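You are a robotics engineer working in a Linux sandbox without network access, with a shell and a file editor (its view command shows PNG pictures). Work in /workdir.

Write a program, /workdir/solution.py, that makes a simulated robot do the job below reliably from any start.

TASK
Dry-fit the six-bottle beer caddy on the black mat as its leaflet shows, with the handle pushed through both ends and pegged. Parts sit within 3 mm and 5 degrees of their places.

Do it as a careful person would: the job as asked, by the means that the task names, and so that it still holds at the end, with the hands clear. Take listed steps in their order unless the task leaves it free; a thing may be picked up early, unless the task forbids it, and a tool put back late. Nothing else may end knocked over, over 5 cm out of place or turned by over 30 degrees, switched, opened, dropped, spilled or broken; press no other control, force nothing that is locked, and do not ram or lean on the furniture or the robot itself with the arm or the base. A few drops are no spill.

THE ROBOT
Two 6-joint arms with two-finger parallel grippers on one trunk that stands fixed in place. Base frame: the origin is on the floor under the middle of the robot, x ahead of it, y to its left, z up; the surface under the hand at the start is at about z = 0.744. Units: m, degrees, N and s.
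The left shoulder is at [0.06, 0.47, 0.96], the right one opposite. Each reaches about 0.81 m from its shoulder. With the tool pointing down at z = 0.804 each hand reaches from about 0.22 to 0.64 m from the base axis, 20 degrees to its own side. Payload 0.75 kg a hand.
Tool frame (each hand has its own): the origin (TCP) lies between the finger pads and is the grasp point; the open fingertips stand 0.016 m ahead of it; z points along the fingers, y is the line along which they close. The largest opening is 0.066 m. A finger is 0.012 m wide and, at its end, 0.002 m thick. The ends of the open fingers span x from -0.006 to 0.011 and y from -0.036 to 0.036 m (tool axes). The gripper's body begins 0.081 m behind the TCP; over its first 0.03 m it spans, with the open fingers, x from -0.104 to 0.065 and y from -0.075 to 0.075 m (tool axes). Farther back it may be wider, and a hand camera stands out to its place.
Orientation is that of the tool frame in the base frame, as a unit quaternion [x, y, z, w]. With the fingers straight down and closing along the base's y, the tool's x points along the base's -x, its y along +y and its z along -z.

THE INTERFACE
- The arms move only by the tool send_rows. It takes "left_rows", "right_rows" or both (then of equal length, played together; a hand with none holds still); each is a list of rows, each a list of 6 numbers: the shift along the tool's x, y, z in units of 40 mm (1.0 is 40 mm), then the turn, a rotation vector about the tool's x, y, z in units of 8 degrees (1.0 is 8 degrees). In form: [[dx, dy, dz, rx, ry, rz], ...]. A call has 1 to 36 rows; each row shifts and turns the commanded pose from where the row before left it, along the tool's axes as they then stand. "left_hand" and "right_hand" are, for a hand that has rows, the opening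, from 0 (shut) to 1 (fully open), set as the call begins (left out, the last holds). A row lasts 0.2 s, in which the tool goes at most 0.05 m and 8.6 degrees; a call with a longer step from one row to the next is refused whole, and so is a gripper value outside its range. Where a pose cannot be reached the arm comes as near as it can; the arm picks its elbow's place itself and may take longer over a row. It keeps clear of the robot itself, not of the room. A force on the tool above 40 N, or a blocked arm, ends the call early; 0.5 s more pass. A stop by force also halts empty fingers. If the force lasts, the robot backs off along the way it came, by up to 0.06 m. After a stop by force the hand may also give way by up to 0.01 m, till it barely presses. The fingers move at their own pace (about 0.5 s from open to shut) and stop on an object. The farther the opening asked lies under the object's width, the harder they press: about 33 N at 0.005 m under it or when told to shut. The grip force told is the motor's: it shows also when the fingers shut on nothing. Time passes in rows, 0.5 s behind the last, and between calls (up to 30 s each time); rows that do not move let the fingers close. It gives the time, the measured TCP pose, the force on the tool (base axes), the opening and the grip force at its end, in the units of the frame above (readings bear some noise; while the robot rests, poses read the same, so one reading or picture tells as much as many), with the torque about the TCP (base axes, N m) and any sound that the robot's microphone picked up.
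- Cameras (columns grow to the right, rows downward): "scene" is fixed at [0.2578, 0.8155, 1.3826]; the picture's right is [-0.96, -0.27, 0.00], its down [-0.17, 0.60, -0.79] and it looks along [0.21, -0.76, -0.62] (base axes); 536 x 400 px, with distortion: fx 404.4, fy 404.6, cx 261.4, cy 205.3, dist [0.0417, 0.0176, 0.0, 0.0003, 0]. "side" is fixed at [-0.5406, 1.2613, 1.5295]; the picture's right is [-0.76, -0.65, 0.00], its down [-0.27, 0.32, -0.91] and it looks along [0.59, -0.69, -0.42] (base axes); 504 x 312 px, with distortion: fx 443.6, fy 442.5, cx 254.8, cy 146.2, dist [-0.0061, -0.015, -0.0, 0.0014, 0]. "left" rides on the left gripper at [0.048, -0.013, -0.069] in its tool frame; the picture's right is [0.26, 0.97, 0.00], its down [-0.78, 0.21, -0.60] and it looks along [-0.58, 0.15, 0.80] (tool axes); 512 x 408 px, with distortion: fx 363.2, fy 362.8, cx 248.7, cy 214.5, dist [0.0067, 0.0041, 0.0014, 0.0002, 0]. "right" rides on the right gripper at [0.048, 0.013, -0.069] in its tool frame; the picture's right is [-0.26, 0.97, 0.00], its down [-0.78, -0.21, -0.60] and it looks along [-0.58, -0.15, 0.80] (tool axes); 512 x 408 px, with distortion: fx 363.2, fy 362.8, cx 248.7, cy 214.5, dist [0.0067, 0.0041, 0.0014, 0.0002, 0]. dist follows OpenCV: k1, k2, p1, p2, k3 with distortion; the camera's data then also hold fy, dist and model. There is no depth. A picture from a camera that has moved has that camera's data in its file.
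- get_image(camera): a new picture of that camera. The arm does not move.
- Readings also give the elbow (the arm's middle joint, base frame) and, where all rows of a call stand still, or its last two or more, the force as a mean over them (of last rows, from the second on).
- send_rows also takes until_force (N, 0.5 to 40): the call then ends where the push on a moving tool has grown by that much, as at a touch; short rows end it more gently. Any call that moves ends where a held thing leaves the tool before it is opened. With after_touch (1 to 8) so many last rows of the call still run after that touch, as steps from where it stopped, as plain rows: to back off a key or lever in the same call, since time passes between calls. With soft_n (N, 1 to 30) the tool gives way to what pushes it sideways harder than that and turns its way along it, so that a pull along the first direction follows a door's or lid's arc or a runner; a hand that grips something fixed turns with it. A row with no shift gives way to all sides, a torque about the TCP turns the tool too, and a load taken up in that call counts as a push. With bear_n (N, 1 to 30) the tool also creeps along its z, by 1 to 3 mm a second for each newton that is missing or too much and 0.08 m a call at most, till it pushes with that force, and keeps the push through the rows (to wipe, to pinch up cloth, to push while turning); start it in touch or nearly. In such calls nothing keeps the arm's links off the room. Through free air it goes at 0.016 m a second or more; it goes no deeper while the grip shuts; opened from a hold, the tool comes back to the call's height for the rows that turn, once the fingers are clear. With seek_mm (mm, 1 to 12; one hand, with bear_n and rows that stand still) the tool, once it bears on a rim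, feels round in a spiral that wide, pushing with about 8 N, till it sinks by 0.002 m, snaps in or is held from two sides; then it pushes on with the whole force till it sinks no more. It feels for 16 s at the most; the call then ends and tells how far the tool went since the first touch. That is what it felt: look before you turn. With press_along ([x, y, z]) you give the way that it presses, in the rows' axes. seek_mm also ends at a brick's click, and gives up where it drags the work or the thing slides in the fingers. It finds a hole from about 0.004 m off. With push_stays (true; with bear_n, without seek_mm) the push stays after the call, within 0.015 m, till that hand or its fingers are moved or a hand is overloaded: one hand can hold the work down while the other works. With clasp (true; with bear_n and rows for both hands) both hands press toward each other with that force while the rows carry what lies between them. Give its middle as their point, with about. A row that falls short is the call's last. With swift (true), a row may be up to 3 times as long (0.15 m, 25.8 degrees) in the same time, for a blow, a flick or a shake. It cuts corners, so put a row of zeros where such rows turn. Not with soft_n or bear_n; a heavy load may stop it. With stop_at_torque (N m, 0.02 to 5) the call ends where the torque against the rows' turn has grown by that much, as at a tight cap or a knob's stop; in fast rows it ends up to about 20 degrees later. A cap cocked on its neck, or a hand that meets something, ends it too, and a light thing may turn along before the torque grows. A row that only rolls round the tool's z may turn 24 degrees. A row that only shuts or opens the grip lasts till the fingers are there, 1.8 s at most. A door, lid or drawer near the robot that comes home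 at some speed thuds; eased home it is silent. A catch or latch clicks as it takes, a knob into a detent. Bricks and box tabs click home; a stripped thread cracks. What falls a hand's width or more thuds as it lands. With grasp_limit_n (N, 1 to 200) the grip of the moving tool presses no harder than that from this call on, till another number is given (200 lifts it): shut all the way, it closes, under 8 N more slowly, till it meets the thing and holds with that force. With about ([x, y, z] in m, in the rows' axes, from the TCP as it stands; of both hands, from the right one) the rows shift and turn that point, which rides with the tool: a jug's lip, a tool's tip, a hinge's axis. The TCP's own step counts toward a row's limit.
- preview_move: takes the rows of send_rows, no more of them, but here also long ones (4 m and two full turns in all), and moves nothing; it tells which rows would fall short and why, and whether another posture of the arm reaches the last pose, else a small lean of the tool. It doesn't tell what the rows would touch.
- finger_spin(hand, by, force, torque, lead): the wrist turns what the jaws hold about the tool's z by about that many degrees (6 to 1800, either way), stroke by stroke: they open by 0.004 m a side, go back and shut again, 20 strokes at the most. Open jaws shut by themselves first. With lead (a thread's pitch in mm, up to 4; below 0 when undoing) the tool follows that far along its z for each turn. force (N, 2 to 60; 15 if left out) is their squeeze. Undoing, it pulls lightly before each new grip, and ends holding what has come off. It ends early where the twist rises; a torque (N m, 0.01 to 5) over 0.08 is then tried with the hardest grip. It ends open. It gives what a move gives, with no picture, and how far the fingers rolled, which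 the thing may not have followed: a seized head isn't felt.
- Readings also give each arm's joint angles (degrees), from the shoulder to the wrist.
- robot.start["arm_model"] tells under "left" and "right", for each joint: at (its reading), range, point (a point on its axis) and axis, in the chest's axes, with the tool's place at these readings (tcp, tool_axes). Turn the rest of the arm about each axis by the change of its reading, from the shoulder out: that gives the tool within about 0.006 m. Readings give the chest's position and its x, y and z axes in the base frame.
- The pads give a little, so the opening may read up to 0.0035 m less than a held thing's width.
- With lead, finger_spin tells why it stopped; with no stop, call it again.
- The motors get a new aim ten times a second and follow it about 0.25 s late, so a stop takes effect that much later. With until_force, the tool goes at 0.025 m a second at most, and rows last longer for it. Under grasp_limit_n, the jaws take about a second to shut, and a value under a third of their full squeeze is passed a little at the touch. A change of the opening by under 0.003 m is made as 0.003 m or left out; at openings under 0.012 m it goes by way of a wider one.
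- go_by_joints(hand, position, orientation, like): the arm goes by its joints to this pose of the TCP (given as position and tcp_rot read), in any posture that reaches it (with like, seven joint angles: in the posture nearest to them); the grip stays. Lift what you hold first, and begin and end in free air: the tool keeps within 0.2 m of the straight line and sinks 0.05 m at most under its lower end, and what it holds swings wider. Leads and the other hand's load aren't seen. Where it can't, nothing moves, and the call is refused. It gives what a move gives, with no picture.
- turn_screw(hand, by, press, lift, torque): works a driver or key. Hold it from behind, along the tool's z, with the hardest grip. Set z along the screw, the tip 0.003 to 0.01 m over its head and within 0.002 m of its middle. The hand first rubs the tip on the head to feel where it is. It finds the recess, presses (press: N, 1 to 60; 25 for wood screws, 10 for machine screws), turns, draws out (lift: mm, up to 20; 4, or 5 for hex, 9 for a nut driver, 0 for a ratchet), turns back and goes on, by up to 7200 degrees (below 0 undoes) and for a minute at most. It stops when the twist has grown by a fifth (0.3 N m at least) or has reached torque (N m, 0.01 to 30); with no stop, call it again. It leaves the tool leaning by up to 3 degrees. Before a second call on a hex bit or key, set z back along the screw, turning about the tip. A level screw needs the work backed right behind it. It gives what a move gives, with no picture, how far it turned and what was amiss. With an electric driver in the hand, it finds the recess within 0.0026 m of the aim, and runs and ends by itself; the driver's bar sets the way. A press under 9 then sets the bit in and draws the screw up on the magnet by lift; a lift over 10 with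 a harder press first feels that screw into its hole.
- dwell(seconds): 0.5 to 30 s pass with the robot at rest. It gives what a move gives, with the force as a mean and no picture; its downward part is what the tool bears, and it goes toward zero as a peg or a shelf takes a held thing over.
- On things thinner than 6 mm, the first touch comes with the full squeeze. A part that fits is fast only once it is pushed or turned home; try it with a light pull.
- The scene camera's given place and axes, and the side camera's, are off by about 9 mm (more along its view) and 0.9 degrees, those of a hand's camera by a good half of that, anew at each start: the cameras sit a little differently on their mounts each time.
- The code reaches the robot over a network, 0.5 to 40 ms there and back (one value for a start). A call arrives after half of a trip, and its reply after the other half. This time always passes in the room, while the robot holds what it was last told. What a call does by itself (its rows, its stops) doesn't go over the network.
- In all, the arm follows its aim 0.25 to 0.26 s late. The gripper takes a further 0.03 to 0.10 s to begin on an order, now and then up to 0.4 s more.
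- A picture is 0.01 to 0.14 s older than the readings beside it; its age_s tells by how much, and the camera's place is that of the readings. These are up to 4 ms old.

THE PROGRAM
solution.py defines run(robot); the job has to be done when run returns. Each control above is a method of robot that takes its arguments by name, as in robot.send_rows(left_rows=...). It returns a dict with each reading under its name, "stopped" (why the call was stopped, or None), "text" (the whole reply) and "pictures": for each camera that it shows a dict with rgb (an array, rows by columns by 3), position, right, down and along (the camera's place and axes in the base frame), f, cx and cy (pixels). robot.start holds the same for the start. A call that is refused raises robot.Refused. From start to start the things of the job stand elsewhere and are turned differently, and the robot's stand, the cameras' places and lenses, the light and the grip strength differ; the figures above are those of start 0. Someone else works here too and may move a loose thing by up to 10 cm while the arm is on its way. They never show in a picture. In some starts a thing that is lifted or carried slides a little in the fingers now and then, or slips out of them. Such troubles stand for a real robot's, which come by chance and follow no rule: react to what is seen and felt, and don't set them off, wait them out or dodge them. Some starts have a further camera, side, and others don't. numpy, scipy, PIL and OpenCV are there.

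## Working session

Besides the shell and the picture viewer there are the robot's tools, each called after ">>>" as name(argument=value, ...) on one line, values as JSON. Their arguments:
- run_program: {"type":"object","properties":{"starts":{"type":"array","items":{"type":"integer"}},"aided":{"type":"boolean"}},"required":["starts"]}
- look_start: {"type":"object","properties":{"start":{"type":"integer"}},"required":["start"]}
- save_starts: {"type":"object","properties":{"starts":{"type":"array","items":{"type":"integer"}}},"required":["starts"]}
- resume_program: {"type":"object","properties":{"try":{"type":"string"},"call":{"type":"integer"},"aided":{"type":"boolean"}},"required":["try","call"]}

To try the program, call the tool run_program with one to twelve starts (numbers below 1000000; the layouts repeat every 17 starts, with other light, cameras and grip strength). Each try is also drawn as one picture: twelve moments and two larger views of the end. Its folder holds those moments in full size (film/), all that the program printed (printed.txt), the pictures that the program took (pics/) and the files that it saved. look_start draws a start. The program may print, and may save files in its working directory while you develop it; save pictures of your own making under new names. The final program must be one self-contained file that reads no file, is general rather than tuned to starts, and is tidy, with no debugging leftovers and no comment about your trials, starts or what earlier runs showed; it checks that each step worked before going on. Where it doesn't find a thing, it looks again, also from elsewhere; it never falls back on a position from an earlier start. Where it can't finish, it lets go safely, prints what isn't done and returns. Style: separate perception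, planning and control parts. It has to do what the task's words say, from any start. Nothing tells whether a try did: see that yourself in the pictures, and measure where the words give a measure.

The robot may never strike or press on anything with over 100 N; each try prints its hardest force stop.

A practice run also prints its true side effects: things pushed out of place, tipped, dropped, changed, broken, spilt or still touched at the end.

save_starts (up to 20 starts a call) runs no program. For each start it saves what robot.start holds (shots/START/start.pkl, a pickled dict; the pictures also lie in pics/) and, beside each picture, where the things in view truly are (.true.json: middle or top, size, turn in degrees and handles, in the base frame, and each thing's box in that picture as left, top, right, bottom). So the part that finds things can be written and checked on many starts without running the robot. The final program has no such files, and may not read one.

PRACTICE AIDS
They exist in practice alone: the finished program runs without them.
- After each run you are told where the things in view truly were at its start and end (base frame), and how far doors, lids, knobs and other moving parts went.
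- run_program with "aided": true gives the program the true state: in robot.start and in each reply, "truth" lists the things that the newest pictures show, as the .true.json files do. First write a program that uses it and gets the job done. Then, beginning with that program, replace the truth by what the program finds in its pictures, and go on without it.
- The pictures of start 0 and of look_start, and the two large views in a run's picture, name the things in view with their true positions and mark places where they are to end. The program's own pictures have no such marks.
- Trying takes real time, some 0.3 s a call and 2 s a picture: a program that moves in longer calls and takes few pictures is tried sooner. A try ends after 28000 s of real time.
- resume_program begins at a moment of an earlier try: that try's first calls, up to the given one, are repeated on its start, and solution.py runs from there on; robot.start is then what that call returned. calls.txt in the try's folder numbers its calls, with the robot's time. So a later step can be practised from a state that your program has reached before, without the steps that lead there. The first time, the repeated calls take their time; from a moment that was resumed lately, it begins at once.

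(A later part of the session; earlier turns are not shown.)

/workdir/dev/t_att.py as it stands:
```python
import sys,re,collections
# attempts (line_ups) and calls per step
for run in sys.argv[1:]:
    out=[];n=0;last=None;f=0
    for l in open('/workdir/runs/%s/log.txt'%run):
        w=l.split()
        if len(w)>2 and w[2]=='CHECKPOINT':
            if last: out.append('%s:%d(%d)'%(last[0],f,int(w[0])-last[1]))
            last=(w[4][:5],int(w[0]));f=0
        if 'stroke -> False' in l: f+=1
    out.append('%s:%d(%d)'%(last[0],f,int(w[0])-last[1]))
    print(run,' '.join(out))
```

>>> run_program(starts=[141,136,156,157,159,161])

```text
start 141: the program ran to its end; ended at 1378 s after 759 calls; force stops 0; side effects: none; picture: runs/041_start141/film.png
truly, at the start (base frame, m): caddy floor middle [0.551, 0.001, 0.751], turned -87.0 degrees; end panel middle [0.505, -0.332, 0.874], turned 0.0 degrees; pale slat middle [0.644, 0.365, 0.753], turned -91.0 degrees; red slat middle [0.419, 0.226, 0.763], turned 0.0 degrees; pale slat middle [0.419, 0.311, 0.763], turned 0.0 degrees; top rail middle [0.35, -0.002, 0.757], turned -90.0 degrees; short divider middle [0.505, -0.207, 0.781], turned 0.0 degrees; handle peg middle [0.569, 0.306, 0.77], turned -54.0 degrees; end panel middle [0.505, -0.396, 0.874], turned 0.0 degrees; pale slat middle [0.419, 0.353, 0.763], turned 0.0 degrees; red slat middle [0.419, 0.185, 0.763], turned 0.0 degrees; pale slat middle [0.419, 0.269, 0.763], turned 0.0 degrees; top rail middle [0.412, -0.002, 0.757], turned -90.0 degrees; short divider middle [0.505, -0.267, 0.781], turned 0.0 degrees; handle peg middle [0.545, 0.386, 0.77], turned -37.0 degrees; long divider middle [0.335, -0.293, 0.786], turned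 -90.0 degrees
truly, at the end (base frame, m): caddy floor middle [0.552, -0.003, 0.751], turned -93.0 degrees; end panel middle [0.546, -0.115, 0.872], turned -3.0 degrees; pale slat middle [0.476, 0.002, 0.837], turned -93.0 degrees; red slat middle [0.476, 0.002, 0.811], turned 87.0 degrees; pale slat middle [0.476, 0.002, 0.785], turned 87.0 degrees; top rail middle [0.468, 0.003, 0.856], turned -93.0 degrees; short divider middle [0.549, -0.038, 0.795], turned -3.0 degrees; handle peg middle [0.558, 0.125, 0.985], turned -36.0 degrees; end panel middle [0.558, 0.11, 0.872], turned 177.0 degrees; pale slat middle [0.628, -0.007, 0.837], turned 87.0 degrees; red slat middle [0.628, -0.007, 0.811], turned 87.0 degrees; pale slat middle [0.628, -0.007, 0.785], turned 87.0 degrees; top rail middle [0.636, -0.007, 0.856], turned -93.0 degrees; short divider middle [0.554, 0.033, 0.795], turned -3.0 degrees; handle peg middle [0.546, -0.129, 0.984], turned 86.0 degrees; long divider middle [0.552, -0.002, 0.792], turned 87.0 degrees
Trouble: the handle is not where it was
The caddy is assembled.
calls 759 wait 708 total 1114

start 136: the program ran to its end; ended at 1374 s after 770 calls; force stops 0; side effects: none; picture: runs/041_start136/film.png
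truly, at the start (base frame, m): caddy floor middle [0.552, -0.002, 0.751], turned -90.0 degrees; end panel middle [0.505, -0.332, 0.874], turned 0.0 degrees; pale slat middle [0.419, 0.395, 0.763], turned 0.0 degrees; red slat middle [0.419, 0.226, 0.763], turned 0.0 degrees; pale slat middle [0.419, 0.311, 0.763], turned 0.0 degrees; top rail middle [0.35, -0.002, 0.757], turned -90.0 degrees; short divider middle [0.505, -0.207, 0.781], turned 0.0 degrees; handle peg middle [0.581, 0.373, 0.77], turned -92.0 degrees; end panel middle [0.505, -0.396, 0.874], turned 0.0 degrees; pale slat middle [0.413, 0.436, 0.753], turned -4.0 degrees; red slat middle [0.419, 0.185, 0.763], turned 0.0 degrees; pale slat middle [0.419, 0.269, 0.763], turned 0.0 degrees; top rail middle [0.412, -0.002, 0.757], turned -90.0 degrees; short divider middle [0.505, -0.267, 0.781], turned 0.0 degrees; handle peg middle [0.586, 0.175, 0.77], turned 101.0 degrees; long divider middle [0.335, -0.293, 0.786], turned -90.0 degrees
truly, at the end (base frame, m): caddy floor middle [0.551, -0.003, 0.751], turned -94.0 degrees; end panel middle [0.543, -0.115, 0.872], turned -4.0 degrees; pale slat middle [0.475, 0.003, 0.837], turned 86.0 degrees; red slat middle [0.475, 0.003, 0.811], turned 86.0 degrees; pale slat middle [0.476, 0.002, 0.785], turned 86.0 degrees; top rail middle [0.467, 0.003, 0.856], turned -94.0 degrees; short divider middle [0.548, -0.038, 0.795], turned -4.0 degrees; handle peg middle [0.543, -0.13, 0.985], turned 39.0 degrees; end panel middle [0.559, 0.109, 0.872], turned 176.0 degrees; pale slat middle [0.627, -0.007, 0.837], turned -94.0 degrees; red slat middle [0.627, -0.008, 0.811], turned 86.0 degrees; pale slat middle [0.627, -0.008, 0.785], turned 86.0 degrees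; top rail middle [0.636, -0.009, 0.856], turned -94.0 degrees; short divider middle [0.553, 0.033, 0.795], turned 176.0 degrees; handle peg middle [0.559, 0.124, 0.985], turned 103.0 degrees; long divider middle [0.551, -0.002, 0.792], turned 86.0 degrees
Trouble: the end panel is not where it was
Trouble: the left hand is not where it was sent
Trouble: the handle is not where it was
The caddy is assembled.
calls 770 wait 694 total 1106

start 156: the program ran to its end; ended at 1246 s after 654 calls; force stops 0; side effects: none; picture: runs/041_start156/film.png
truly, at the start (base frame, m): caddy floor middle [0.545, 0.001, 0.751], turned -89.0 degrees; end panel middle [0.505, -0.332, 0.874], turned 0.0 degrees; pale slat middle [0.419, 0.395, 0.763], turned 0.0 degrees; red slat middle [0.421, 0.227, 0.763], turned 0.0 degrees; pale slat middle [0.419, 0.311, 0.763], turned 0.0 degrees; top rail middle [0.35, -0.002, 0.757], turned -90.0 degrees; short divider middle [0.505, -0.207, 0.781], turned 0.0 degrees; handle peg middle [0.658, 0.246, 0.766], turned 27.0 degrees; end panel middle [0.505, -0.396, 0.874], turned 0.0 degrees; pale slat middle [0.419, 0.353, 0.763], turned 0.0 degrees; red slat middle [0.419, 0.185, 0.763], turned 0.0 degrees; pale slat middle [0.419, 0.269, 0.763], turned 0.0 degrees; top rail middle [0.412, -0.002, 0.757], turned -90.0 degrees; short divider middle [0.505, -0.267, 0.781], turned 0.0 degrees; handle peg middle [0.657, 0.293, 0.766], turned -161.0 degrees; long divider middle [0.335, -0.293, 0.786], turned -90.0 degrees
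truly, at the end (base frame, m): caddy floor middle [0.551, -0.003, 0.751], turned -93.0 degrees; end panel middle [0.544, -0.115, 0.872], turned -3.0 degrees; pale slat middle [0.475, 0.002, 0.837], turned 87.0 degrees; red slat middle [0.475, 0.002, 0.811], turned 87.0 degrees; pale slat middle [0.475, 0.002, 0.785], turned 87.0 degrees; top rail middle [0.467, 0.002, 0.855], turned -94.0 degrees; short divider middle [0.549, -0.039, 0.795], turned -3.0 degrees; handle peg middle [0.557, 0.123, 0.984], turned 30.0 degrees; end panel middle [0.557, 0.109, 0.872], turned 177.0 degrees; pale slat middle [0.627, -0.007, 0.837], turned 87.0 degrees; red slat middle [0.627, -0.007, 0.811], turned 87.0 degrees; pale slat middle [0.627, -0.007, 0.785], turned 87.0 degrees; top rail middle [0.635, -0.008, 0.855], turned -93.0 degrees; short divider middle [0.553, 0.033, 0.795], turned 177.0 degrees; handle peg middle [0.544, -0.13, 0.984], turned 99.0 degrees; long divider middle [0.551, -0.002, 0.792], turned 87.0 degrees
Trouble: the pale slat slipped out of the left hand
The caddy is assembled.
calls 654 wait 619 total 944

start 157: the program ran to its end; ended at 1288 s after 721 calls; force stops 0; side effects: none; picture: runs/041_start157/film.png
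truly, at the start (base frame, m): caddy floor middle [0.552, -0.002, 0.751], turned -90.0 degrees; end panel middle [0.505, -0.332, 0.874], turned 0.0 degrees; pale slat middle [0.419, 0.395, 0.763], turned 0.0 degrees; red slat middle [0.419, 0.226, 0.763], turned 0.0 degrees; pale slat middle [0.419, 0.311, 0.763], turned 0.0 degrees; top rail middle [0.35, -0.002, 0.757], turned -90.0 degrees; short divider middle [0.505, -0.207, 0.781], turned 0.0 degrees; handle peg middle [0.567, 0.271, 0.772], turned -176.0 degrees; end panel middle [0.505, -0.396, 0.874], turned 0.0 degrees; pale slat middle [0.419, 0.353, 0.763], turned 0.0 degrees; red slat middle [0.419, 0.185, 0.763], turned 0.0 degrees; pale slat middle [0.419, 0.269, 0.763], turned 0.0 degrees; top rail middle [0.412, -0.002, 0.757], turned -90.0 degrees; short divider middle [0.505, -0.267, 0.781], turned 0.0 degrees; handle peg middle [0.59, 0.177, 0.77], turned 119.0 degrees; long divider middle [0.335, -0.293, 0.786], turned -90.0 degrees
truly, at the end (base frame, m): caddy floor middle [0.551, -0.003, 0.751], turned -94.0 degrees; end panel middle [0.543, -0.114, 0.872], turned -4.0 degrees; pale slat middle [0.475, 0.003, 0.837], turned 86.0 degrees; red slat middle [0.475, 0.003, 0.811], turned 86.0 degrees; pale slat middle [0.474, 0.002, 0.785], turned 86.0 degrees; top rail middle [0.466, 0.003, 0.855], turned -94.0 degrees; short divider middle [0.548, -0.038, 0.795], turned -4.0 degrees; handle peg middle [0.558, 0.124, 0.984], turned -159.0 degrees; end panel middle [0.558, 0.109, 0.872], turned 176.0 degrees; pale slat middle [0.627, -0.007, 0.837], turned 86.0 degrees; red slat middle [0.627, -0.007, 0.811], turned 86.0 degrees; pale slat middle [0.626, -0.008, 0.785], turned 86.0 degrees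; top rail middle [0.635, -0.008, 0.855], turned -94.0 degrees; short divider middle [0.553, 0.034, 0.795], turned -3.0 degrees; handle peg middle [0.542, -0.129, 0.984], turned 117.0 degrees; long divider middle [0.551, -0.002, 0.792], turned 86.0 degrees
The caddy is assembled.
calls 721 wait 653 total 990

start 159: the program ran to its end; ended at 1422 s after 733 calls; force stops 1, the hardest at 40 N; side effects: none; picture: runs/041_start159/film.png
truly, at the start (base frame, m): caddy floor middle [0.552, -0.002, 0.751], turned -90.0 degrees; end panel middle [0.505, -0.332, 0.874], turned 0.0 degrees; pale slat middle [0.419, 0.395, 0.763], turned 0.0 degrees; red slat middle [0.419, 0.226, 0.763], turned 0.0 degrees; pale slat middle [0.4, 0.437, 0.753], turned 172.0 degrees; top rail middle [0.35, -0.002, 0.757], turned -90.0 degrees; short divider middle [0.505, -0.207, 0.781], turned 0.0 degrees; handle peg middle [0.627, 0.246, 0.766], turned 103.0 degrees; end panel middle [0.505, -0.396, 0.874], turned 0.0 degrees; pale slat middle [0.419, 0.353, 0.763], turned 0.0 degrees; red slat middle [0.419, 0.185, 0.763], turned 0.0 degrees; pale slat middle [0.419, 0.269, 0.763], turned 0.0 degrees; top rail middle [0.412, -0.002, 0.757], turned -90.0 degrees; short divider middle [0.505, -0.267, 0.781], turned 0.0 degrees; handle peg middle [0.567, 0.216, 0.772], turned -151.0 degrees; long divider middle [0.335, -0.293, 0.786], turned -90.0 degrees
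truly, at the end (base frame, m): caddy floor middle [0.55, -0.002, 0.751], turned -95.0 degrees; end panel middle [0.541, -0.114, 0.872], turned -5.0 degrees; pale slat middle [0.474, 0.003, 0.837], turned 85.0 degrees; red slat middle [0.474, 0.003, 0.811], turned 85.0 degrees; pale slat middle [0.474, 0.004, 0.785], turned 85.0 degrees; top rail middle [0.466, 0.005, 0.855], turned -95.0 degrees; short divider middle [0.546, -0.038, 0.795], turned -5.0 degrees; handle peg middle [0.627, 0.246, 0.766], turned 103.0 degrees; end panel middle [0.559, 0.109, 0.872], turned 175.0 degrees; red slat middle [0.626, -0.009, 0.811], turned 85.0 degrees; pale slat middle [0.626, -0.009, 0.785], turned 85.0 degrees; top rail middle [0.634, -0.01, 0.855], turned -95.0 degrees; short divider middle [0.552, 0.033, 0.795], turned -5.0 degrees; handle peg middle [0.567, 0.216, 0.772], turned -151.0 degrees; long divider middle [0.55, -0.003, 0.792], turned 85.0 degrees; handle bar middle [0.541, -0.115, 0.975], turned -94.0 degrees
Trouble: the handle has shifted too far in the fingers
Trouble: the right arm was stopped: stopped in row 8 (right hand): the force on the tool passed its limit at 40 N (the readings are from after the stop); the commanded pose is now the measured one
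Trouble: the handle slipped out of the right hand
Trouble: no handle was found
Trouble: no way was found to bring the handle into its place
Trouble: no way was found to bring the handle into its place
Trouble: no way was found to bring the handle into its place
Trouble: no way was found to bring the handle into its place
Trouble: no way was found to bring the handle into its place
Trouble: no way was found to bring the handle into its place
Trouble: no way was found to bring the handle into its place
Trouble: no way was found to bring the handle into its place
Trouble: no way was found to bring the handle into its place
Trouble: no way was found to bring the handle into its place
Giving up: too many tries have failed
Not done: one handle is not fitted; one peg is not fitted; one peg is not fitted
calls 733 wait 649 total 1113

start 161: the program ran to its end; ended at 1277 s after 694 calls; force stops 0; side effects: none; picture: runs/041_start161/film.png
truly, at the start (base frame, m): caddy floor middle [0.552, -0.002, 0.751], turned -90.0 degrees; end panel middle [0.505, -0.332, 0.874], turned 0.0 degrees; pale slat middle [0.419, 0.395, 0.763], turned 0.0 degrees; red slat middle [0.419, 0.226, 0.763], turned 0.0 degrees; pale slat middle [0.419, 0.311, 0.763], turned 0.0 degrees; top rail middle [0.35, -0.002, 0.757], turned -90.0 degrees; short divider middle [0.505, -0.207, 0.781], turned 0.0 degrees; handle peg middle [0.465, 0.165, 0.765], turned -91.0 degrees; end panel middle [0.505, -0.396, 0.874], turned 0.0 degrees; pale slat middle [0.419, 0.353, 0.763], turned 0.0 degrees; red slat middle [0.419, 0.185, 0.763], turned 0.0 degrees; pale slat middle [0.419, 0.269, 0.763], turned 0.0 degrees; top rail middle [0.41, -0.004, 0.757], turned -91.0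 degrees; short divider middle [0.505, -0.267, 0.781], turned 0.0 degrees; handle peg middle [0.594, 0.372, 0.77], turned 114.0 degrees; long divider middle [0.335, -0.293, 0.786], turned -90.0 degrees
truly, at the end (base frame, m): caddy floor middle [0.552, -0.002, 0.751], turned -94.0 degrees; end panel middle [0.545, -0.114, 0.872], turned -4.0 degrees; pale slat middle [0.476, 0.003, 0.837], turned 87.0 degrees; red slat middle [0.627, -0.006, 0.811], turned 87.0 degrees; pale slat middle [0.476, 0.003, 0.785], turned 86.0 degrees; top rail middle [0.467, 0.003, 0.855], turned -93.0 degrees; short divider middle [0.55, -0.037, 0.795], turned -3.0 degrees; handle peg middle [0.544, -0.129, 0.984], turned 143.0 degrees; end panel middle [0.558, 0.11, 0.872], turned 176.0 degrees; pale slat middle [0.628, -0.006, 0.837], turned -94.0 degrees; red slat middle [0.476, 0.003, 0.811], turned -94.0 degrees; pale slat middle [0.627, -0.007, 0.785], turned 87.0 degrees; top rail middle [0.636, -0.008, 0.855], turned -93.0 degrees; short divider middle [0.554, 0.034, 0.795], turned -3.0 degrees; handle peg middle [0.559, 0.125, 0.985], turned 4.0 degrees; long divider middle [0.552, -0.002, 0.792], turned 86.0 degrees
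The caddy is assembled.
calls 694 wait 661 total 967
```

```bash
cd /workdir && python3 dev/t_att.py 041_start141 041_start136 041_start156 041_start157 041_start159 041_start161; grep -n CHECKPOINT runs/041_start159/printed.txt | tail -8; cat dev/k.sh; cat dev/lg.sh
```

```text
041_start141 surve:0(19) set_f:0(32) end:0(23) end:0(45) long:0(38) short:0(32) short:3(57) pale:0(31) pale:0(26) red:0(30) red:0(26) pale:1(40) pale:0(21) top:2(66) top:2(65) handl:0(115) peg:0(47) peg:0(40) centr:0(6)
041_start136 surve:0(21) set_f:0(35) end:0(21) end:1(54) long:0(38) short:0(28) short:3(97) pale:0(32) pale:0(22) red:0(32) red:0(27) pale:1(48) pale:0(22) top:2(72) top:0(34) handl:0(99) peg:0(43) peg:0(39) centr:0(6)
041_start156 surve:0(14) set_f:0(63) end:0(23) end:0(42) long:0(28) short:0(29) short:0(45) pale:0(41) pale:0(26) red:0(30) red:0(25) pale:0(30) pale:0(22) top:0(39) top:0(29) handl:0(79) peg:0(48) peg:0(35) centr:0(6)
041_start157 surve:0(11) set_f:0(47) end:1(41) end:0(36) long:0(35) short:1(48) short:0(42) pale:0(33) pale:0(31) red:0(32) red:0(25) pale:0(30) pale:0(39) top:0(40) top:0(47) handl:0(94) peg:0(53) peg:0(31) centr:0(6)
041_start159 surve:0(19) set_f:0(86) end:1(41) end:0(40) long:0(27) short:0(28) short:0(37) pale:0(32) pale:0(39) red:0(56) red:0(29) pale:0(37) pale:0(22) top:0(51) top:0(31) handl:0(158)
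041_start161 surve:0(12) set_f:0(52) end:0(40) end:0(34) long:0(28) short:1(42) short:0(39) pale:0(32) pale:0(23) red:0(34) red:0(22) pale:2(48) pale:0(18) top:0(44) top:0(36) handl:0(92) peg:0(36) peg:0(33) centr:0(29)
#!/bin/bash
# k.sh run [from] [to] : key lines of the log
W=${W:-150} /workdir/dev/lg.sh $1 $2 $3 | grep -v "TEXT ..stops so far[^,]*, the hardest at [0-9]* N.. None\|glide TROUBLE\|send TROUBLE" | grep "TROUBLE\| fit \|remainder\|adopt\|take [a-z]\|seek\|CHECK\|TEXT\|regain.*True\|END" | sed "s/remainder ->/rem/; s/fitting /f/; s/ of [0-9.]* astray/ a/; s/^ *\([0-9]*\) *[0-9]* */\1 /"
#!/bin/bash
# lg.sh run [from] [to] : condensed log
f=$(ls -d /workdir/runs/$1*/ | head -1)log.txt
grep -v 'joints allow a turn[^,]*, [-0-9.]*\]"\] None' $f | awk -v a=${2:-0} -v b=${3:-99999} '$1>=a && $1<=b' | sed 's/ lead \[[^]]*\]//; s/np.True_/T/; s/np.False_/F/; s/array//g; s/  */ /g' | cut -c1-${W:-190}
```

View /workdir/runs/041_start159/film.png

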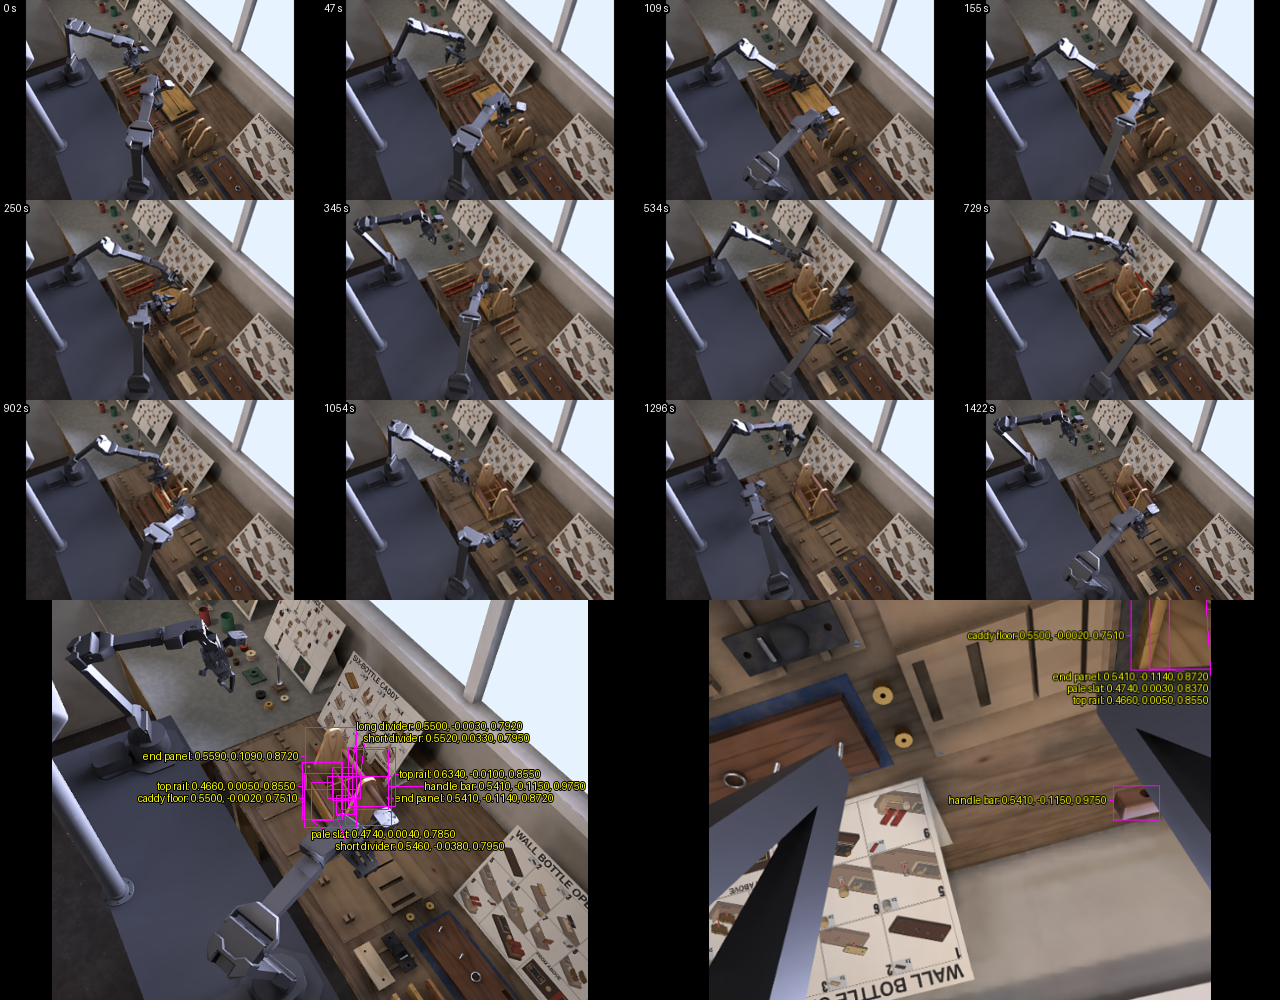

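```bash
cd /workdir && W=170 dev/k.sh 041_start159 570 740
```

```text
570 rem 0.7 a 0.6 off [ 0.4 -0.2 0.6 0. 0. -0.1]
572 rem 3.0 a 0.6 off [ 0. 0.1 2.4 0.1 0.3 -0.3]
575 fit -> (([ 0. , 0.1, -0. , -0.5, -0.1, -0.3]), 'floor', ([-0.3, -2.6, 0.4, 0.1, 0.1, -4.6]))
575 adopt -> ('top_rail1', T, ([ 0. , 0.1, -0. , -0.5, -0.1, -0.3]))
575 CHECKPOINT 15 handle 575
575 take handle0 right c[-35. 0. 0.] tilt 9 head 117 q[ 56. 38. 92. 10. 46. 140.] cost 0.3
586 fit handle0 f0.0 right c[-34. 0. -0.] tilt 90 head 2 q[ 49. 30. 106. -124. 61. -126.] cost 1.9
607 rem 0.2 a 2.0 off [ 0.2 1.3 -2. -0.1 0.5 -0.2]
609 rem 1.2 a 2.1 off [ 1.2 -0.2 -0.5 0.3 -0. 0.7]
612 rem -0.2 a 0.6 off [-0.2 0. -0.8 0. 0.1 0.1]
616 rem 0.2 a 0.5 off [ 0.2 -0.3 -0.5 0.1 0.1 -0. ]
620 rem -0.2 a 0.8 off [-0.2 0.6 -0.4 0.1 -0. 0. ]
623 fit -> (([112.1, 0.1, 0.2, 0.8, 0. , -0.2]), 'floor', ([-0.7, -2.2, 0.4, 0.1, 0.1, -4.6]))
623 take handle0 right c[-78. 0. -0.] tilt 91 head 18 q[ 52. 39. 89. -132. 50. 54.] cost 3.2
632 fit handle0 f0.0 right c[-78. 1. -0.] tilt 90 head 18 q[ 59. 57. 51. -110. 44. 27.] cost 3.2
638 line_up TROUBLE the handle has shifted too far in the fingers
638 fit TROUBLE the handle has shifted too far in the fingers
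640 TEXT ['stopped in row 8 (right hand): the force on the tool passed its limit at 40 N (the readings are from after the stop); the commanded pose is now the measur
641 travel TROUBLE the right arm was stopped: stopped in row 8 (right hand): the force on the tool passed its limit at 40 N (the readings are from after the stop); t
643 TEXT ['stopped in row 6 (right hand): the held thing left the tool; the commanded pose is now the measured one'] stopped in row 6 (right hand): the held thing le
644 travel TROUBLE the handle slipped out of the right hand
645 seek handle0
669 regain -> ('peg1', True)
673 regain -> ('handle0', True)
675 regain -> ('handle0', True)
686 regain -> ('handle0', True)
714 seek -> (True, '[ 432. -34. 1015.] x[-0.32 -0.95 0.03] z[-0.95 0.32 0. ]')
714 seek handle0
722 seek -> (False, '[682. 251. 752.] x[-0.02 1. -0.01] z[-1. -0.01 0.05]')
722 plan TROUBLE no way was found to bring the handle into its place
723 plan TROUBLE no way was found to bring the handle into its place
724 plan TROUBLE no way was found to bring the handle into its place
725 plan TROUBLE no way was found to bring the handle into its place
726 plan TROUBLE no way was found to bring the handle into its place
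727 plan TROUBLE no way was found to bring the handle into its place
728 plan TROUBLE no way was found to bring the handle into its place
729 plan TROUBLE no way was found to bring the handle into its place
730 plan TROUBLE no way was found to bring the handle into its place
731 plan TROUBLE no way was found to bring the handle into its place
733 END floor0 [ 0.1 -1.6 0.4 0.2 0. -4.8] trust [3. 3.]
733 END end_panel0 [-0.3 -0.4 0.2 -0.1 0. 0. ] trust [3. 3.]
733 END end_panel1 [-0.3 -0. 0.2 -0.1 -0. -0.1] trust [3. 3.]
733 END long_divider0 [-0.1 -0.1 0.2 0.3 0.1 0.1] trust [3. 1.3]
733 END short_divider0 [-0.7 -0.3 -0.1 -0.2 -0.1 0.2] trust [3. 3.]
733 END short_divider1 [ 0.4 -0.5 0.3 -0.5 -0.1 0.1] trust [3. 2.22]
733 END red_slat0 [ 0.1 -0.3 0.9 -0. 0.1 0.1] trust [3. 3.]
733 END red_slat1 [ 0.3 -0.1 0.9 -0.2 0.1 0.1] trust [3. 3.]
733 END pale_slat0 [ 0.1 0.1 0.4 -0.3 0.2 0.2] trust [3. 3.]
733 END pale_slat1 [ 0.3 -0. 0.8 -0.3 0.1 0. ] trust [3. 3.]
733 END pale_slat2 [ 0.1 -0.4 0.9 0.1 0.1 0.1] trust [3. 3.]
733 END pale_slat3 [ 0.4 -0.1 1. -0.3 0. 0. ] trust [3. 2.63]
733 END top_rail0 [ 0.3 -0.2 0.4 -0.1 -0. 0.2] trust [3. 3.]
733 END top_rail1 [ 0.2 -0.1 0.3 -0.7 0. 0.1] trust [3. 3.]
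```

```bash
cd /workdir && cat src/h_fit.py
```

```text
# ---------------------------------------------------------------- planning: how each part goes in

def offset(point, place, turn=(0, 0, 0)):
    """A turn (degrees) about a point of a part, and then a shift (both mm)."""
    return moved(about(np.array(point) * MM, rot(np.array(turn) * DEG)), np.array(place) * MM)


def misfit(world, part, place, point=(0, 0, 0)):
    """The step from a place to a part, taken at a point of the part, and the twin of the part that is nearest."""
    errors = inv(world.floor.pose @ place) @ part.pose @ part.kind.twins
    nearest = np.argmin(norm(rotvec(errors)))
    return np.r_[apply(errors[nearest], point) - point, rotvec(errors[nearest])], part.kind.twins[nearest]


class Stage:
    """One stroke of a fitting: the part's poses, as offsets from its seat, on the way into one support."""

    def __init__(self, mate, tolerance, path, slack, way=-EZ, play=4):
        """tolerance: of the first pose, or None where the joint guides; slack, play: how far (mm) the stroke may end short, aside."""
        self.mate, self.tolerance, self.path, self.way = mate, tolerance, path, way
        self.slack, self.play = slack * MM, play * MM


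class Fitting:
    """One manner of putting a part into its place."""

    begun = False  # it begins with the part in a joint
    halfway = False  # it ends before the part is in its place
    leeway = np.inf  # how far the first support may stand from its own place
    care = 0.6  # how much a steady arm matters
    squeeze = FULL_SQUEEZE

    def __init__(self, world, place, mates, entry, stages, cost=0.0, shun=np.zeros_like):
        """mates: (support, point of the joint in the seated part's axes); stages: a function of the wiggle (mm);
        shun: the cost of holding the part, as a function of where (mm) along it."""
        self.world, self.place, self.entry, self.stages, self.cost, self.shun = world, place, entry, stages, cost, shun
        self.mates = [(support, np.array(point) * MM) for support, point in mates]

    def sockets(self):
        """Where the joints are as the supports stand, in the axes of the place."""
        return np.array([local(self.world.floor.pose @ self.place, apply(support.pose @ inv(support.place) @ self.place, point))
                         for support, point in self.mates])

    def charge(self, grips):
        return self.cost + self.shun(grips[..., 0, 3] / MM)

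    def span(self):
        return norm(np.diff(self.sockets(), axis=0)[0])

    def seat(self, mate=0):
        """The part's pose when it sits in its supports as these stand."""
        points, sockets = np.array([point for _, point in self.mates]), self.sockets()
        turn = rot(np.cross(unit(points[-1] - points[0]), unit(sockets[-1] - sockets[0])))
        return self.world.floor.pose @ self.place @ frame(turn, sockets[mate] - turn @ points[mate])

    def outline(self):
        """The part's poses from the entry on, without the wiggles."""
        poses = [self.entry]
        for pose in (pose for stage in self.stages(0) for pose in (stage.path[0], stage.path[-1])):
            count = int(norm(gap(poses[-1], pose) / spread(35, 15)) + 0.9)
            poses += [blend(poses[-1], pose, (k + 1) / count) for k in range(count)]
        return self.seat() @ np.array([*poses[:-1], pose])

    def way_to(self, pose):
        """The outline from the entry to a pose that lies about on it, and how far off that is (1 is just tolerable)."""
        outline = self.outline()
        distances = [norm(gap(each, pose) / spread(30, 25)) for each in outline]
        return np.array([*outline[:max(np.argmin(distances), 1)], pose]), min(distances)


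def panel_fittings(world, place):
    tip = (0, 0, -16)

    def stages(wiggle):
        lean = (2.5, 0, 0)
        strokes = [(0, 0, 21), (0, 0, 14.5), (0, wiggle, 13.5), (0, -wiggle, 12.5), (0, 0, 9)]
        path = [offset(tip, stroke, lean) for stroke in strokes]
        return [Stage(0, spread((1, 0.35, 2), (1, 1, 0.3)), path, 4),
                Stage(0, None, [path[-1], offset(tip, (0, 0, 6)), offset(tip, (0, 0, -2))], 4)]

    return [Fitting(world, place, [(world.floor, tip)], offset(tip, (0, 0, 45)), stages)]


def long_divider_fittings(world, place):
    """It passes between the end panels askew, and may lean toward the robot until it stands in the groove."""
    foot = (0, 0, 0)

    def fitting(lean, skew_):
        def pose(across, up, turn=0):
            dip = 105 * abs(np.sin(turn * DEG)) * np.sin(lean * DEG)
            return offset(foot, (0, across, up + dip), (lean, 0, 0)) @ frame(rz(turn * DEG))

        def stages(wiggle):
            path = [pose(0, 12, skew_ / 5), pose(0, 11), pose(0, 4.5), pose(wiggle, 3.5), pose(-wiggle, 2.5), pose(0, 0)]
            return [Stage(0, spread((0.6, 0.5, 2), (2, 0.4, 0.4)), path, 5)]

        return Fitting(world, place, [(world.floor, foot)], pose(0, 25, skew_), stages, lean / 10)

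    return [fitting(lean, skew_) for lean in (0, 8, 14, 19, 24) for skew_ in (42, -42)]


def short_divider_fittings(world, place):
    """The notches pass each other until both bottoms meet. There it takes hold of the long divider and sets it upright."""
    crossing = (0, 0, 35)

    def stages(wiggle):
        first = [(0, 0, 75), (0, 0, 69), (wiggle / 2, 0, 68), (-wiggle / 2, 0, 67), (0, 0, 66), (0, 0, 62)]
        second = [(0, 0, 39), (0, 0, 34), (wiggle / 2, wiggle / 2, 33), (-wiggle / 2, -wiggle / 2, 32), (0, 0, 31), (0, 0, 28.5)]
        first, second = ([offset(crossing, stroke) for stroke in strokes] for strokes in (first, second))
        return [Stage(0, spread((0.8, 0.8, 2), 0.7), first, 4), Stage(0, spread((0.7, 0.7, 2), 0.8), second, 3.5),
                Stage(1, None, [second[-1], second[-1], offset(crossing, (0, 0, -1))], 3.5)]

    mates = [(world.fitted(LONG)[0], crossing), (world.floor, crossing)]
    return [Fitting(world, place, mates, offset(crossing, (0, 0, 100)), stages)]


def panel_mates(world, place, end, height):
    """The joints with both end panels, the one at the given end first."""
    panels = sorted(world.fitted(PANEL), key=lambda panel: -end * panel.place[0, 3])
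    return [(panel, (side * MORTISE, 0, height - place[2, 3] / MM)) for panel, side in zip(panels, (end, -end))]


def away_from(end):
    return lambda x: 0.5 * (end * x > 10)


def spanning(end, height, along, first, second):
    """The offset of a part between the panels whose two ends are each so much (mm) aside and above the height."""
    (aside, above), (yaw, pitch) = np.add(first, second) / 2, end * np.subtract(first, second) / (2 * MORTISE) / DEG
    return offset((0, 0, 0), (end * along, aside, height + above), (0, -pitch, yaw))


def slat_fittings(world, place):
    """One tenon is lowered beside its post and laid against it, and the shoulder leans that panel outward as far as the other
    end needs room to do the same. The posts lead the tenons into the slots. Where the hand cannot follow, the slat slides down;
    where it is held by a tenon, that end stays so high that the fingers remain above the post."""
    lift, outward = 118 - place[2, 3] / MM, np.array([np.sign(place[1, 3]), 1])

    def fitting(end, drop, last=-23):
        def stages(wiggle):
            spare = made.span() / MM - 2 * MORTISE
            ahead, back, beside, against = 0.5 + wiggle - spare, -1 - spare, -2.5, 1 + wiggle
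            clear = min(-5, ahead)
            strokes = [(clear, (beside, 5), (beside, 14)), (clear, (beside, -8), (beside, 7)), (clear, (against, -9), (beside, 7)),
                       (ahead, (against, -9), (beside, 6)), (ahead, (against, -9), (beside, -7)),
                       (ahead, (against, -9), (against, -8)), (back - 2.5, (against, -11), (against, -10)),
                       (back - 2.5, (against, -22), (against, last + 3)), (back, (wiggle / 2, -27), (wiggle / 2, last - wiggle))]
            path = [spanning(end, lift, along, outward * first, outward * second) for along, first, second in strokes]
            seated = shift(x=-end * spare / 2 * MM, z=(drop - 1) * MM)
            lowering = [Stage(0, None, [path[-1], seated], 4)] if drop < lift - 26 else []
            return [Stage(0, spread((0.8, 1, 2), (1, 0.5, 0.35)), path, 7.5), *lowering]

        entry = spanning(end, lift, 0, (0, 25), (0, 30))
        made = Fitting(world, place, panel_mates(world, place, end, 100), entry, stages, drop / 15 + 0.6 * (last + 23), away_from(end))
        return made

    ways = [(drop,) for drop in range(0, int(lift) - 30, 22)] + [(lift - 26, last) for last in (-23, -19, -17, -15)]
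    return [fitting(end, *way) for end in (1, -1) for way in ways]


def rail_fittings(world, place):
    def fitting(end):
        def stages(wiggle):
            first = [(0, 4, 17), (0, -1.5, 12), (wiggle, -2.5, 11), (-wiggle, -3.5, 10), (0, -5, 8), (0, -8, 5)]
            second = [(0, -8, 5), (0, -9, -1.5), (wiggle, -9, -2.5), (-wiggle, -9, -3.5), (0, -9, -5), (0, -9, -9)]
            first, second = ([spanning(end, 15, along, (0, a), (0, b)) for along, a, b in strokes] for strokes in (first, second))
            tolerance = spread((0.35, 0.8, 2), (1, 0.5, 0.25))
            return [Stage(0, tolerance, first, 5), Stage(1, tolerance, second, 5.5), Stage(1, None, [second[-1], shift(z=-MM)], 3.5)]

        entry = spanning(end, 15, 0, (0, 25), (0, 35))
        return Fitting(world, place, panel_mates(world, place, end, 105), entry, stages, shun=away_from(end))

    return [fitting(end) for end in (1, -1)]


def rosette(radius, count):
    """Points (mm) whose joining lines criss-cross a disc near its middle, each with the share of the way."""
    angles = np.arange(count + 1) * 157 * DEG
    return np.c_[radius * np.cos(angles), radius * np.sin(angles), np.linspace(0, 1, count + 1)]


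class Threading(Fitting):
    """The handle on its way through both panels, with one end ahead. Its poses are told by where (mm) that tip has reached."""

    SEATED, BALANCED = 147.3, 147.3 - MORTISE
    care = 1.2

    def __init__(self, world, place, end, reached, stages, shun):
        first, second = panel_mates(world, place, -end, 216.1)
        self.end, self.reached = end, reached
        super().__init__(world, place, [first, (world.floor, (0, 0, 0)), second], self.pose(reached), stages, shun=shun)

    def pose(self, reached, across=0, up=0):
        """Once it is well through the first hole, the tip moves aside by a swing about that."""
        end, along = self.end, self.end * (reached - self.SEATED)
        if reached < 0:
            return offset((0, 0, 0), (along, across, up + 0.75))
        return offset((-end * MORTISE - along, 0, 0), (along, 0, 0.75), end * np.array([0, -up, across]) / (reached + MORTISE) / DEG)

    def through(self, mate, face, wiggle):
        """The tip feels for the hole in a panel's face, which leans away from it as far as it can, and goes through."""
        depth = np.clip(11 - self.end * (self.sockets()[mate] - self.mates[mate][1])[0] / MM, 6, 13)
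        feeling = [self.pose(face + depth * share, across, up) for across, up, share in rosette(wiggle, 22)]
        path = [self.pose(face - 6), *feeling, self.pose(face + depth)]
        return [Stage(mate, spread((2.5, 0.35, 0.35), 0.6), path, depth - 3, self.end * EX), *self.onward(mate, (face + 6, face + 17), 6)]

    def onward(self, mate, stops, slack):
        return [Stage(mate, None, [self.pose(a), self.pose(b)], slack, self.end * EX, 9) for a, b in zip(stops, stops[1:])]


class FirstHole(Threading):
    """The handle is pushed through one panel until it balances there."""

    halfway = True

    def __init__(self, world, place, end):
        def stages(wiggle):
            return [*self.through(0, -118, wiggle), *self.onward(0, (-99, -70, -20), 9), *self.onward(0, (-20, self.BALANCED), 5)]

        super().__init__(world, place, end, -150, stages, lambda x: np.abs(x) / 100)


class SecondHole(Threading):
    """Held lightly near its tip, so that it does not bind, the handle is led through the other panel and set in the middle."""

    begun, squeeze = True, 3

    def __init__(self, world, place, along):
        def stages(wiggle):
            centring = Stage(1, spread((0.8, 3, 3), 3), [self.pose(self.SEATED)] * 2, 2.5, end * EX, 6)
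            return [*self.through(2, 106, wiggle), *self.onward(2, (125, 142), 6), centring] if self.reached < 122 else [centring]

        end = -1 if along > 0 else 1
        super().__init__(world, place, end, self.SEATED - abs(along), stages, lambda x: np.abs(end * x - 78) / 12)

    def charge(self, grips):
        """The hand's own camera should face the tip."""
        return super().charge(grips) + 0.5 * (1 + self.end * grips[..., 0, 0])


def threaded(world):
    """Whether the handle is well on its way through the panels."""
    return np.all(np.abs(misfit(world, *world.parts(HANDLE), *HANDLE.places)[0]) < spread((160, 25, 25), 15))


def handle_fittings(world, place):
    if threaded(world):
        return [SecondHole(world, place, misfit(world, *world.parts(HANDLE), place)[0][0] / MM)]
    return [FirstHole(world, place, end) for end in (1, -1)]


def peg_fittings(world, place):
    """The peg is tilted, so that the rim of its pin dips into the bore as it is drawn across the handle. Set upright, it
    draws the handle to where its head clears the panel."""
    tip, panel = (0, 0, -26), min(world.fitted(PANEL), key=lambda each: norm(each.place[:3, 3] - place[:3, 3]))
    outward = np.sign(place[0, 3])

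    def fitting(side, drop):
        def stages(wiggle):
            strokes = [(0, wiggle, 30, 15), (0, wiggle, 24.5, 15), (0, -1, 23.5, 15), (wiggle - 1, -1.5, 23, 15),
                       (1 - wiggle, -1.5, 22.5, 15), (0, -1, 22, 12), (0, 0, 21, 5), (0, 0, 18, 0)]
            path = [offset(tip, (along, side * across, up), (side * tilt, 0, 0)) for along, across, up, tilt in strokes]
            beside = [offset(tip, (outward, 0, up)) for up in (17, 10)]
            return [Stage(0, spread((0.3, 0.5, 1), (2, 1.5, 30)), path, 5), Stage(1, None, [path[-1], *beside], 3),
                    Stage(2, None, [beside[-1], shift(z=drop * MM)], 4)]

        mates = [(support, tip) for support in (world.fitted(HANDLE)[0], panel, world.floor)]
        made = Fitting(world, place, mates, offset(tip, (0, 0, 55), (side * 15, 0, 0)), stages, drop / 10)
        made.leeway, made.care = 4.5 * MM, 1.5
        return made

    return [fitting(side, drop) for side in (1, -1) for drop in (1, 6, 10)]


# The leaflet's steps after the floor: a kind, its fittings, and which of its places are filled, the far ones first.
STEPS = [(PANEL, panel_fittings, (0, 1)), (LONG, long_divider_fittings, (0,)), (SHORT, short_divider_fittings, (0, 1)),
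         (PALE, slat_fittings, (0, 1)), (RED, slat_fittings, (0, 1)), (PALE, slat_fittings, (2, 3)),
         (RAIL, rail_fittings, (0, 1)), (HANDLE, handle_fittings, (0,)), (PEG, peg_fittings, (0, 1))]
```

```bash
cd /workdir && W=220 dev/lg.sh 041_start159 620 646; ls runs/041_start159/ov | sed -n '/062[0-9]/p;/063[0-9]/p;/064[0-9]/p'
```

```text
 620 817 regain -> ('long_divider0', False)
 620 817 look -> left end_panel0 1121/0.60 long_divider0 417/0.44! short_divider0 307/0.71 red_slat0 140/0.57 red_slat1 155/0.58 pale_slat0 89/0.37! pale_slat1 188/0.66 pale_slat2 71/0.64 top_rail1 985/0.73 handle0 180/1
 620 817 remainder -> -0.2 of 5.0 astray 0.8 off [-0.2 0.6 -0.4 0.1 -0. 0. ]
 620 817 stroke -> True
 621 818 grip -> right F [-1. 0. -1.] w 47.2
 622 819 glide -> right err [0.4 0.6 1.5] 0.2 F [ 8. 9. -7.] w 47.2
 623 820 regain -> ('long_divider0', False)
 623 821 look -> left end_panel0 1095/0.58 long_divider0 418/0.43! short_divider0 307/0.68 red_slat0 138/0.60 red_slat1 155/0.57 pale_slat0 89/0.51 pale_slat1 188/0.63 pale_slat2 71/0.64 top_rail1 984/0.69 handle0 223/1.
 623 821 fit -> (([112.1, 0.1, 0.2, 0.8, 0. , -0.2]), 'floor', ([-0.7, -2.2, 0.4, 0.1, 0.1, -4.6]))
 623 821 plan -> [('right', 3.2)]
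 623 821 take handle0 right c[-78. 0. -0.] tilt 91 head 18 q[ 52. 39. 89. -132. 50. 54.] cost 3.2
 624 822 travel -> 2 corners q[ 20. -22. 108. 0. 80. 20.] left err [-0. 0.6 0.1] 0.4 F [ 7. -2. 2.] w 65.9
 626 824 travel -> 3 corners q[ 59. 30. 107. -130. 60. 58.] right err [-0.8 -0. 0.7] 0.3 F [-4. -8. 3.] w 65.9
 627 826 look -> right end_panel1 808/0.54 top_rail0 215/0.72 handle0 263/0.95
 628 827 glide -> right err [-0.7 -0.3 0. ] 0.2 F [ -9. -10. 4.] w 46.0
 629 829 look -> right end_panel1 677/0.51 top_rail0 95/0.60 handle0 395/1.00
 630 829 glide -> right err [-0.6 0.1 -1.3] 0.3 F [ -6. -11. 4.] w 46.0
 630 829 settle [ 0.3 -1.3 0.5 0.1 0.2 -0.1]
 630 829 settle -> [ 0.3 -1.3 0.5 0.1 0.2 -0.1]
 632 831 take -> [-0.1 0. 0.8 -0. 0. -0. ]
 632 831 plan -> [('right', 3.2)]
 632 831 fit handle0 fitting 0.0 right c[-78. 1. -0.] tilt 90 head 18 q[ 59. 57. 51. -110. 44. 27.] cost 3.2
 633 832 glide -> right err [ 0.7 -0.7 -0.9] 0.2 F [10. 14. -9.] w 17.9
 633 832 line_up 
 633 833 best -> left promise 3.57
 635 838 travel -> 2 corners q[ 19. 29. 89. 106. 44. 91.] left err [-0.3 0.8 -0.8] 0.2 F [-11. 4. 1.] w 65.9
 636 840 look -> left end_panel0 514/0.49 end_panel1 976/0.49 short_divider0 123/0.42 red_slat0 232/0.40 pale_slat2 162/0.39 top_rail0 504/0.45 handle0 193/0.60 | inhand [-0.5 -0.1 1.5 0.4 0.5 -0.3]
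 637 842 look -> left end_panel0 501/0.48 end_panel1 978/0.46 short_divider0 124/0.42 red_slat0 240/0.42 pale_slat2 152/0.43 top_rail0 505/0.49 handle0 192/0.67 | inhand [-1.5 -0.1 2.1 0.5 0.6 -0.3]
 638 843 look -> right end_panel1 421/0.41 handle0 487/0.50 | inhand [ -1.1 1.1 0.6 -82.4 0.5 33.6]
 638 843 line_up TROUBLE the handle has shifted too far in the fingers
 638 843 fit TROUBLE the handle has shifted too far in the fingers
 638 843 recover 
 639 845 look -> right end_panel1 421/0.44 handle0 485/0.71 | inhand [ 1.2 1. -0.4 -82.4 -0.4 33.9]
 639 846 plan -> [('right', 0.0), ('left', 2.5)]
 640 848 TEXT ['stopped in row 8 (right hand): the force on the tool passed its limit at 40 N (the readings are from after the stop); the commanded pose is now the measured one'] stopped in row 8 (right hand): the force 
 641 849 send TROUBLE the right arm was stopped: stopped in row 8 (right hand): the force on the tool passed its limit at 40 N (the readings are from after the stop); the commanded pose is now the measured one
 641 849 travel TROUBLE the right arm was stopped: stopped in row 8 (right hand): the force on the tool passed its limit at 40 N (the readings are from after the stop); the commanded pose is now the measured one
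 641 849 recover 
 642 850 look -> right handle0 438/0.55 | inhand [ -0.6 -0.9 0.2 -76.7 -11.1 45. ]
 642 850 plan -> [('right', 0.0), ('left', 2.6)]
 643 853 TEXT ['stopped in row 6 (right hand): the held thing left the tool; the commanded pose is now the measured one'] stopped in row 6 (right hand): the held thing left the tool; the commanded pose is now the measure
 644 853 send TROUBLE the handle slipped out of the right hand
 644 853 travel TROUBLE the handle slipped out of the right hand
 644 853 recover 
 645 854 grip -> right F [-0. 0. -2.] w 8.2
 645 854 seek handle0
 645 854 inspect handle0 trust [0. 0.]
 645 855 best -> right promise 2.04
 646 856 travel -> 2 corners q[ 62. 38. 74. -93. 70. -125.] right err [-0.5 0.5 -0.8] 0.3 F [ -6. -11. 0.] w 65.9
0620_left.jpg
0620_regain.jpg
0623_left.jpg
0623_regain.jpg
0627_right.jpg
0629_right.jpg
0636_left.jpg
0637_left.jpg
0638_right.jpg
0639_right.jpg
0642_right.jpg
0647_right.jpg
```

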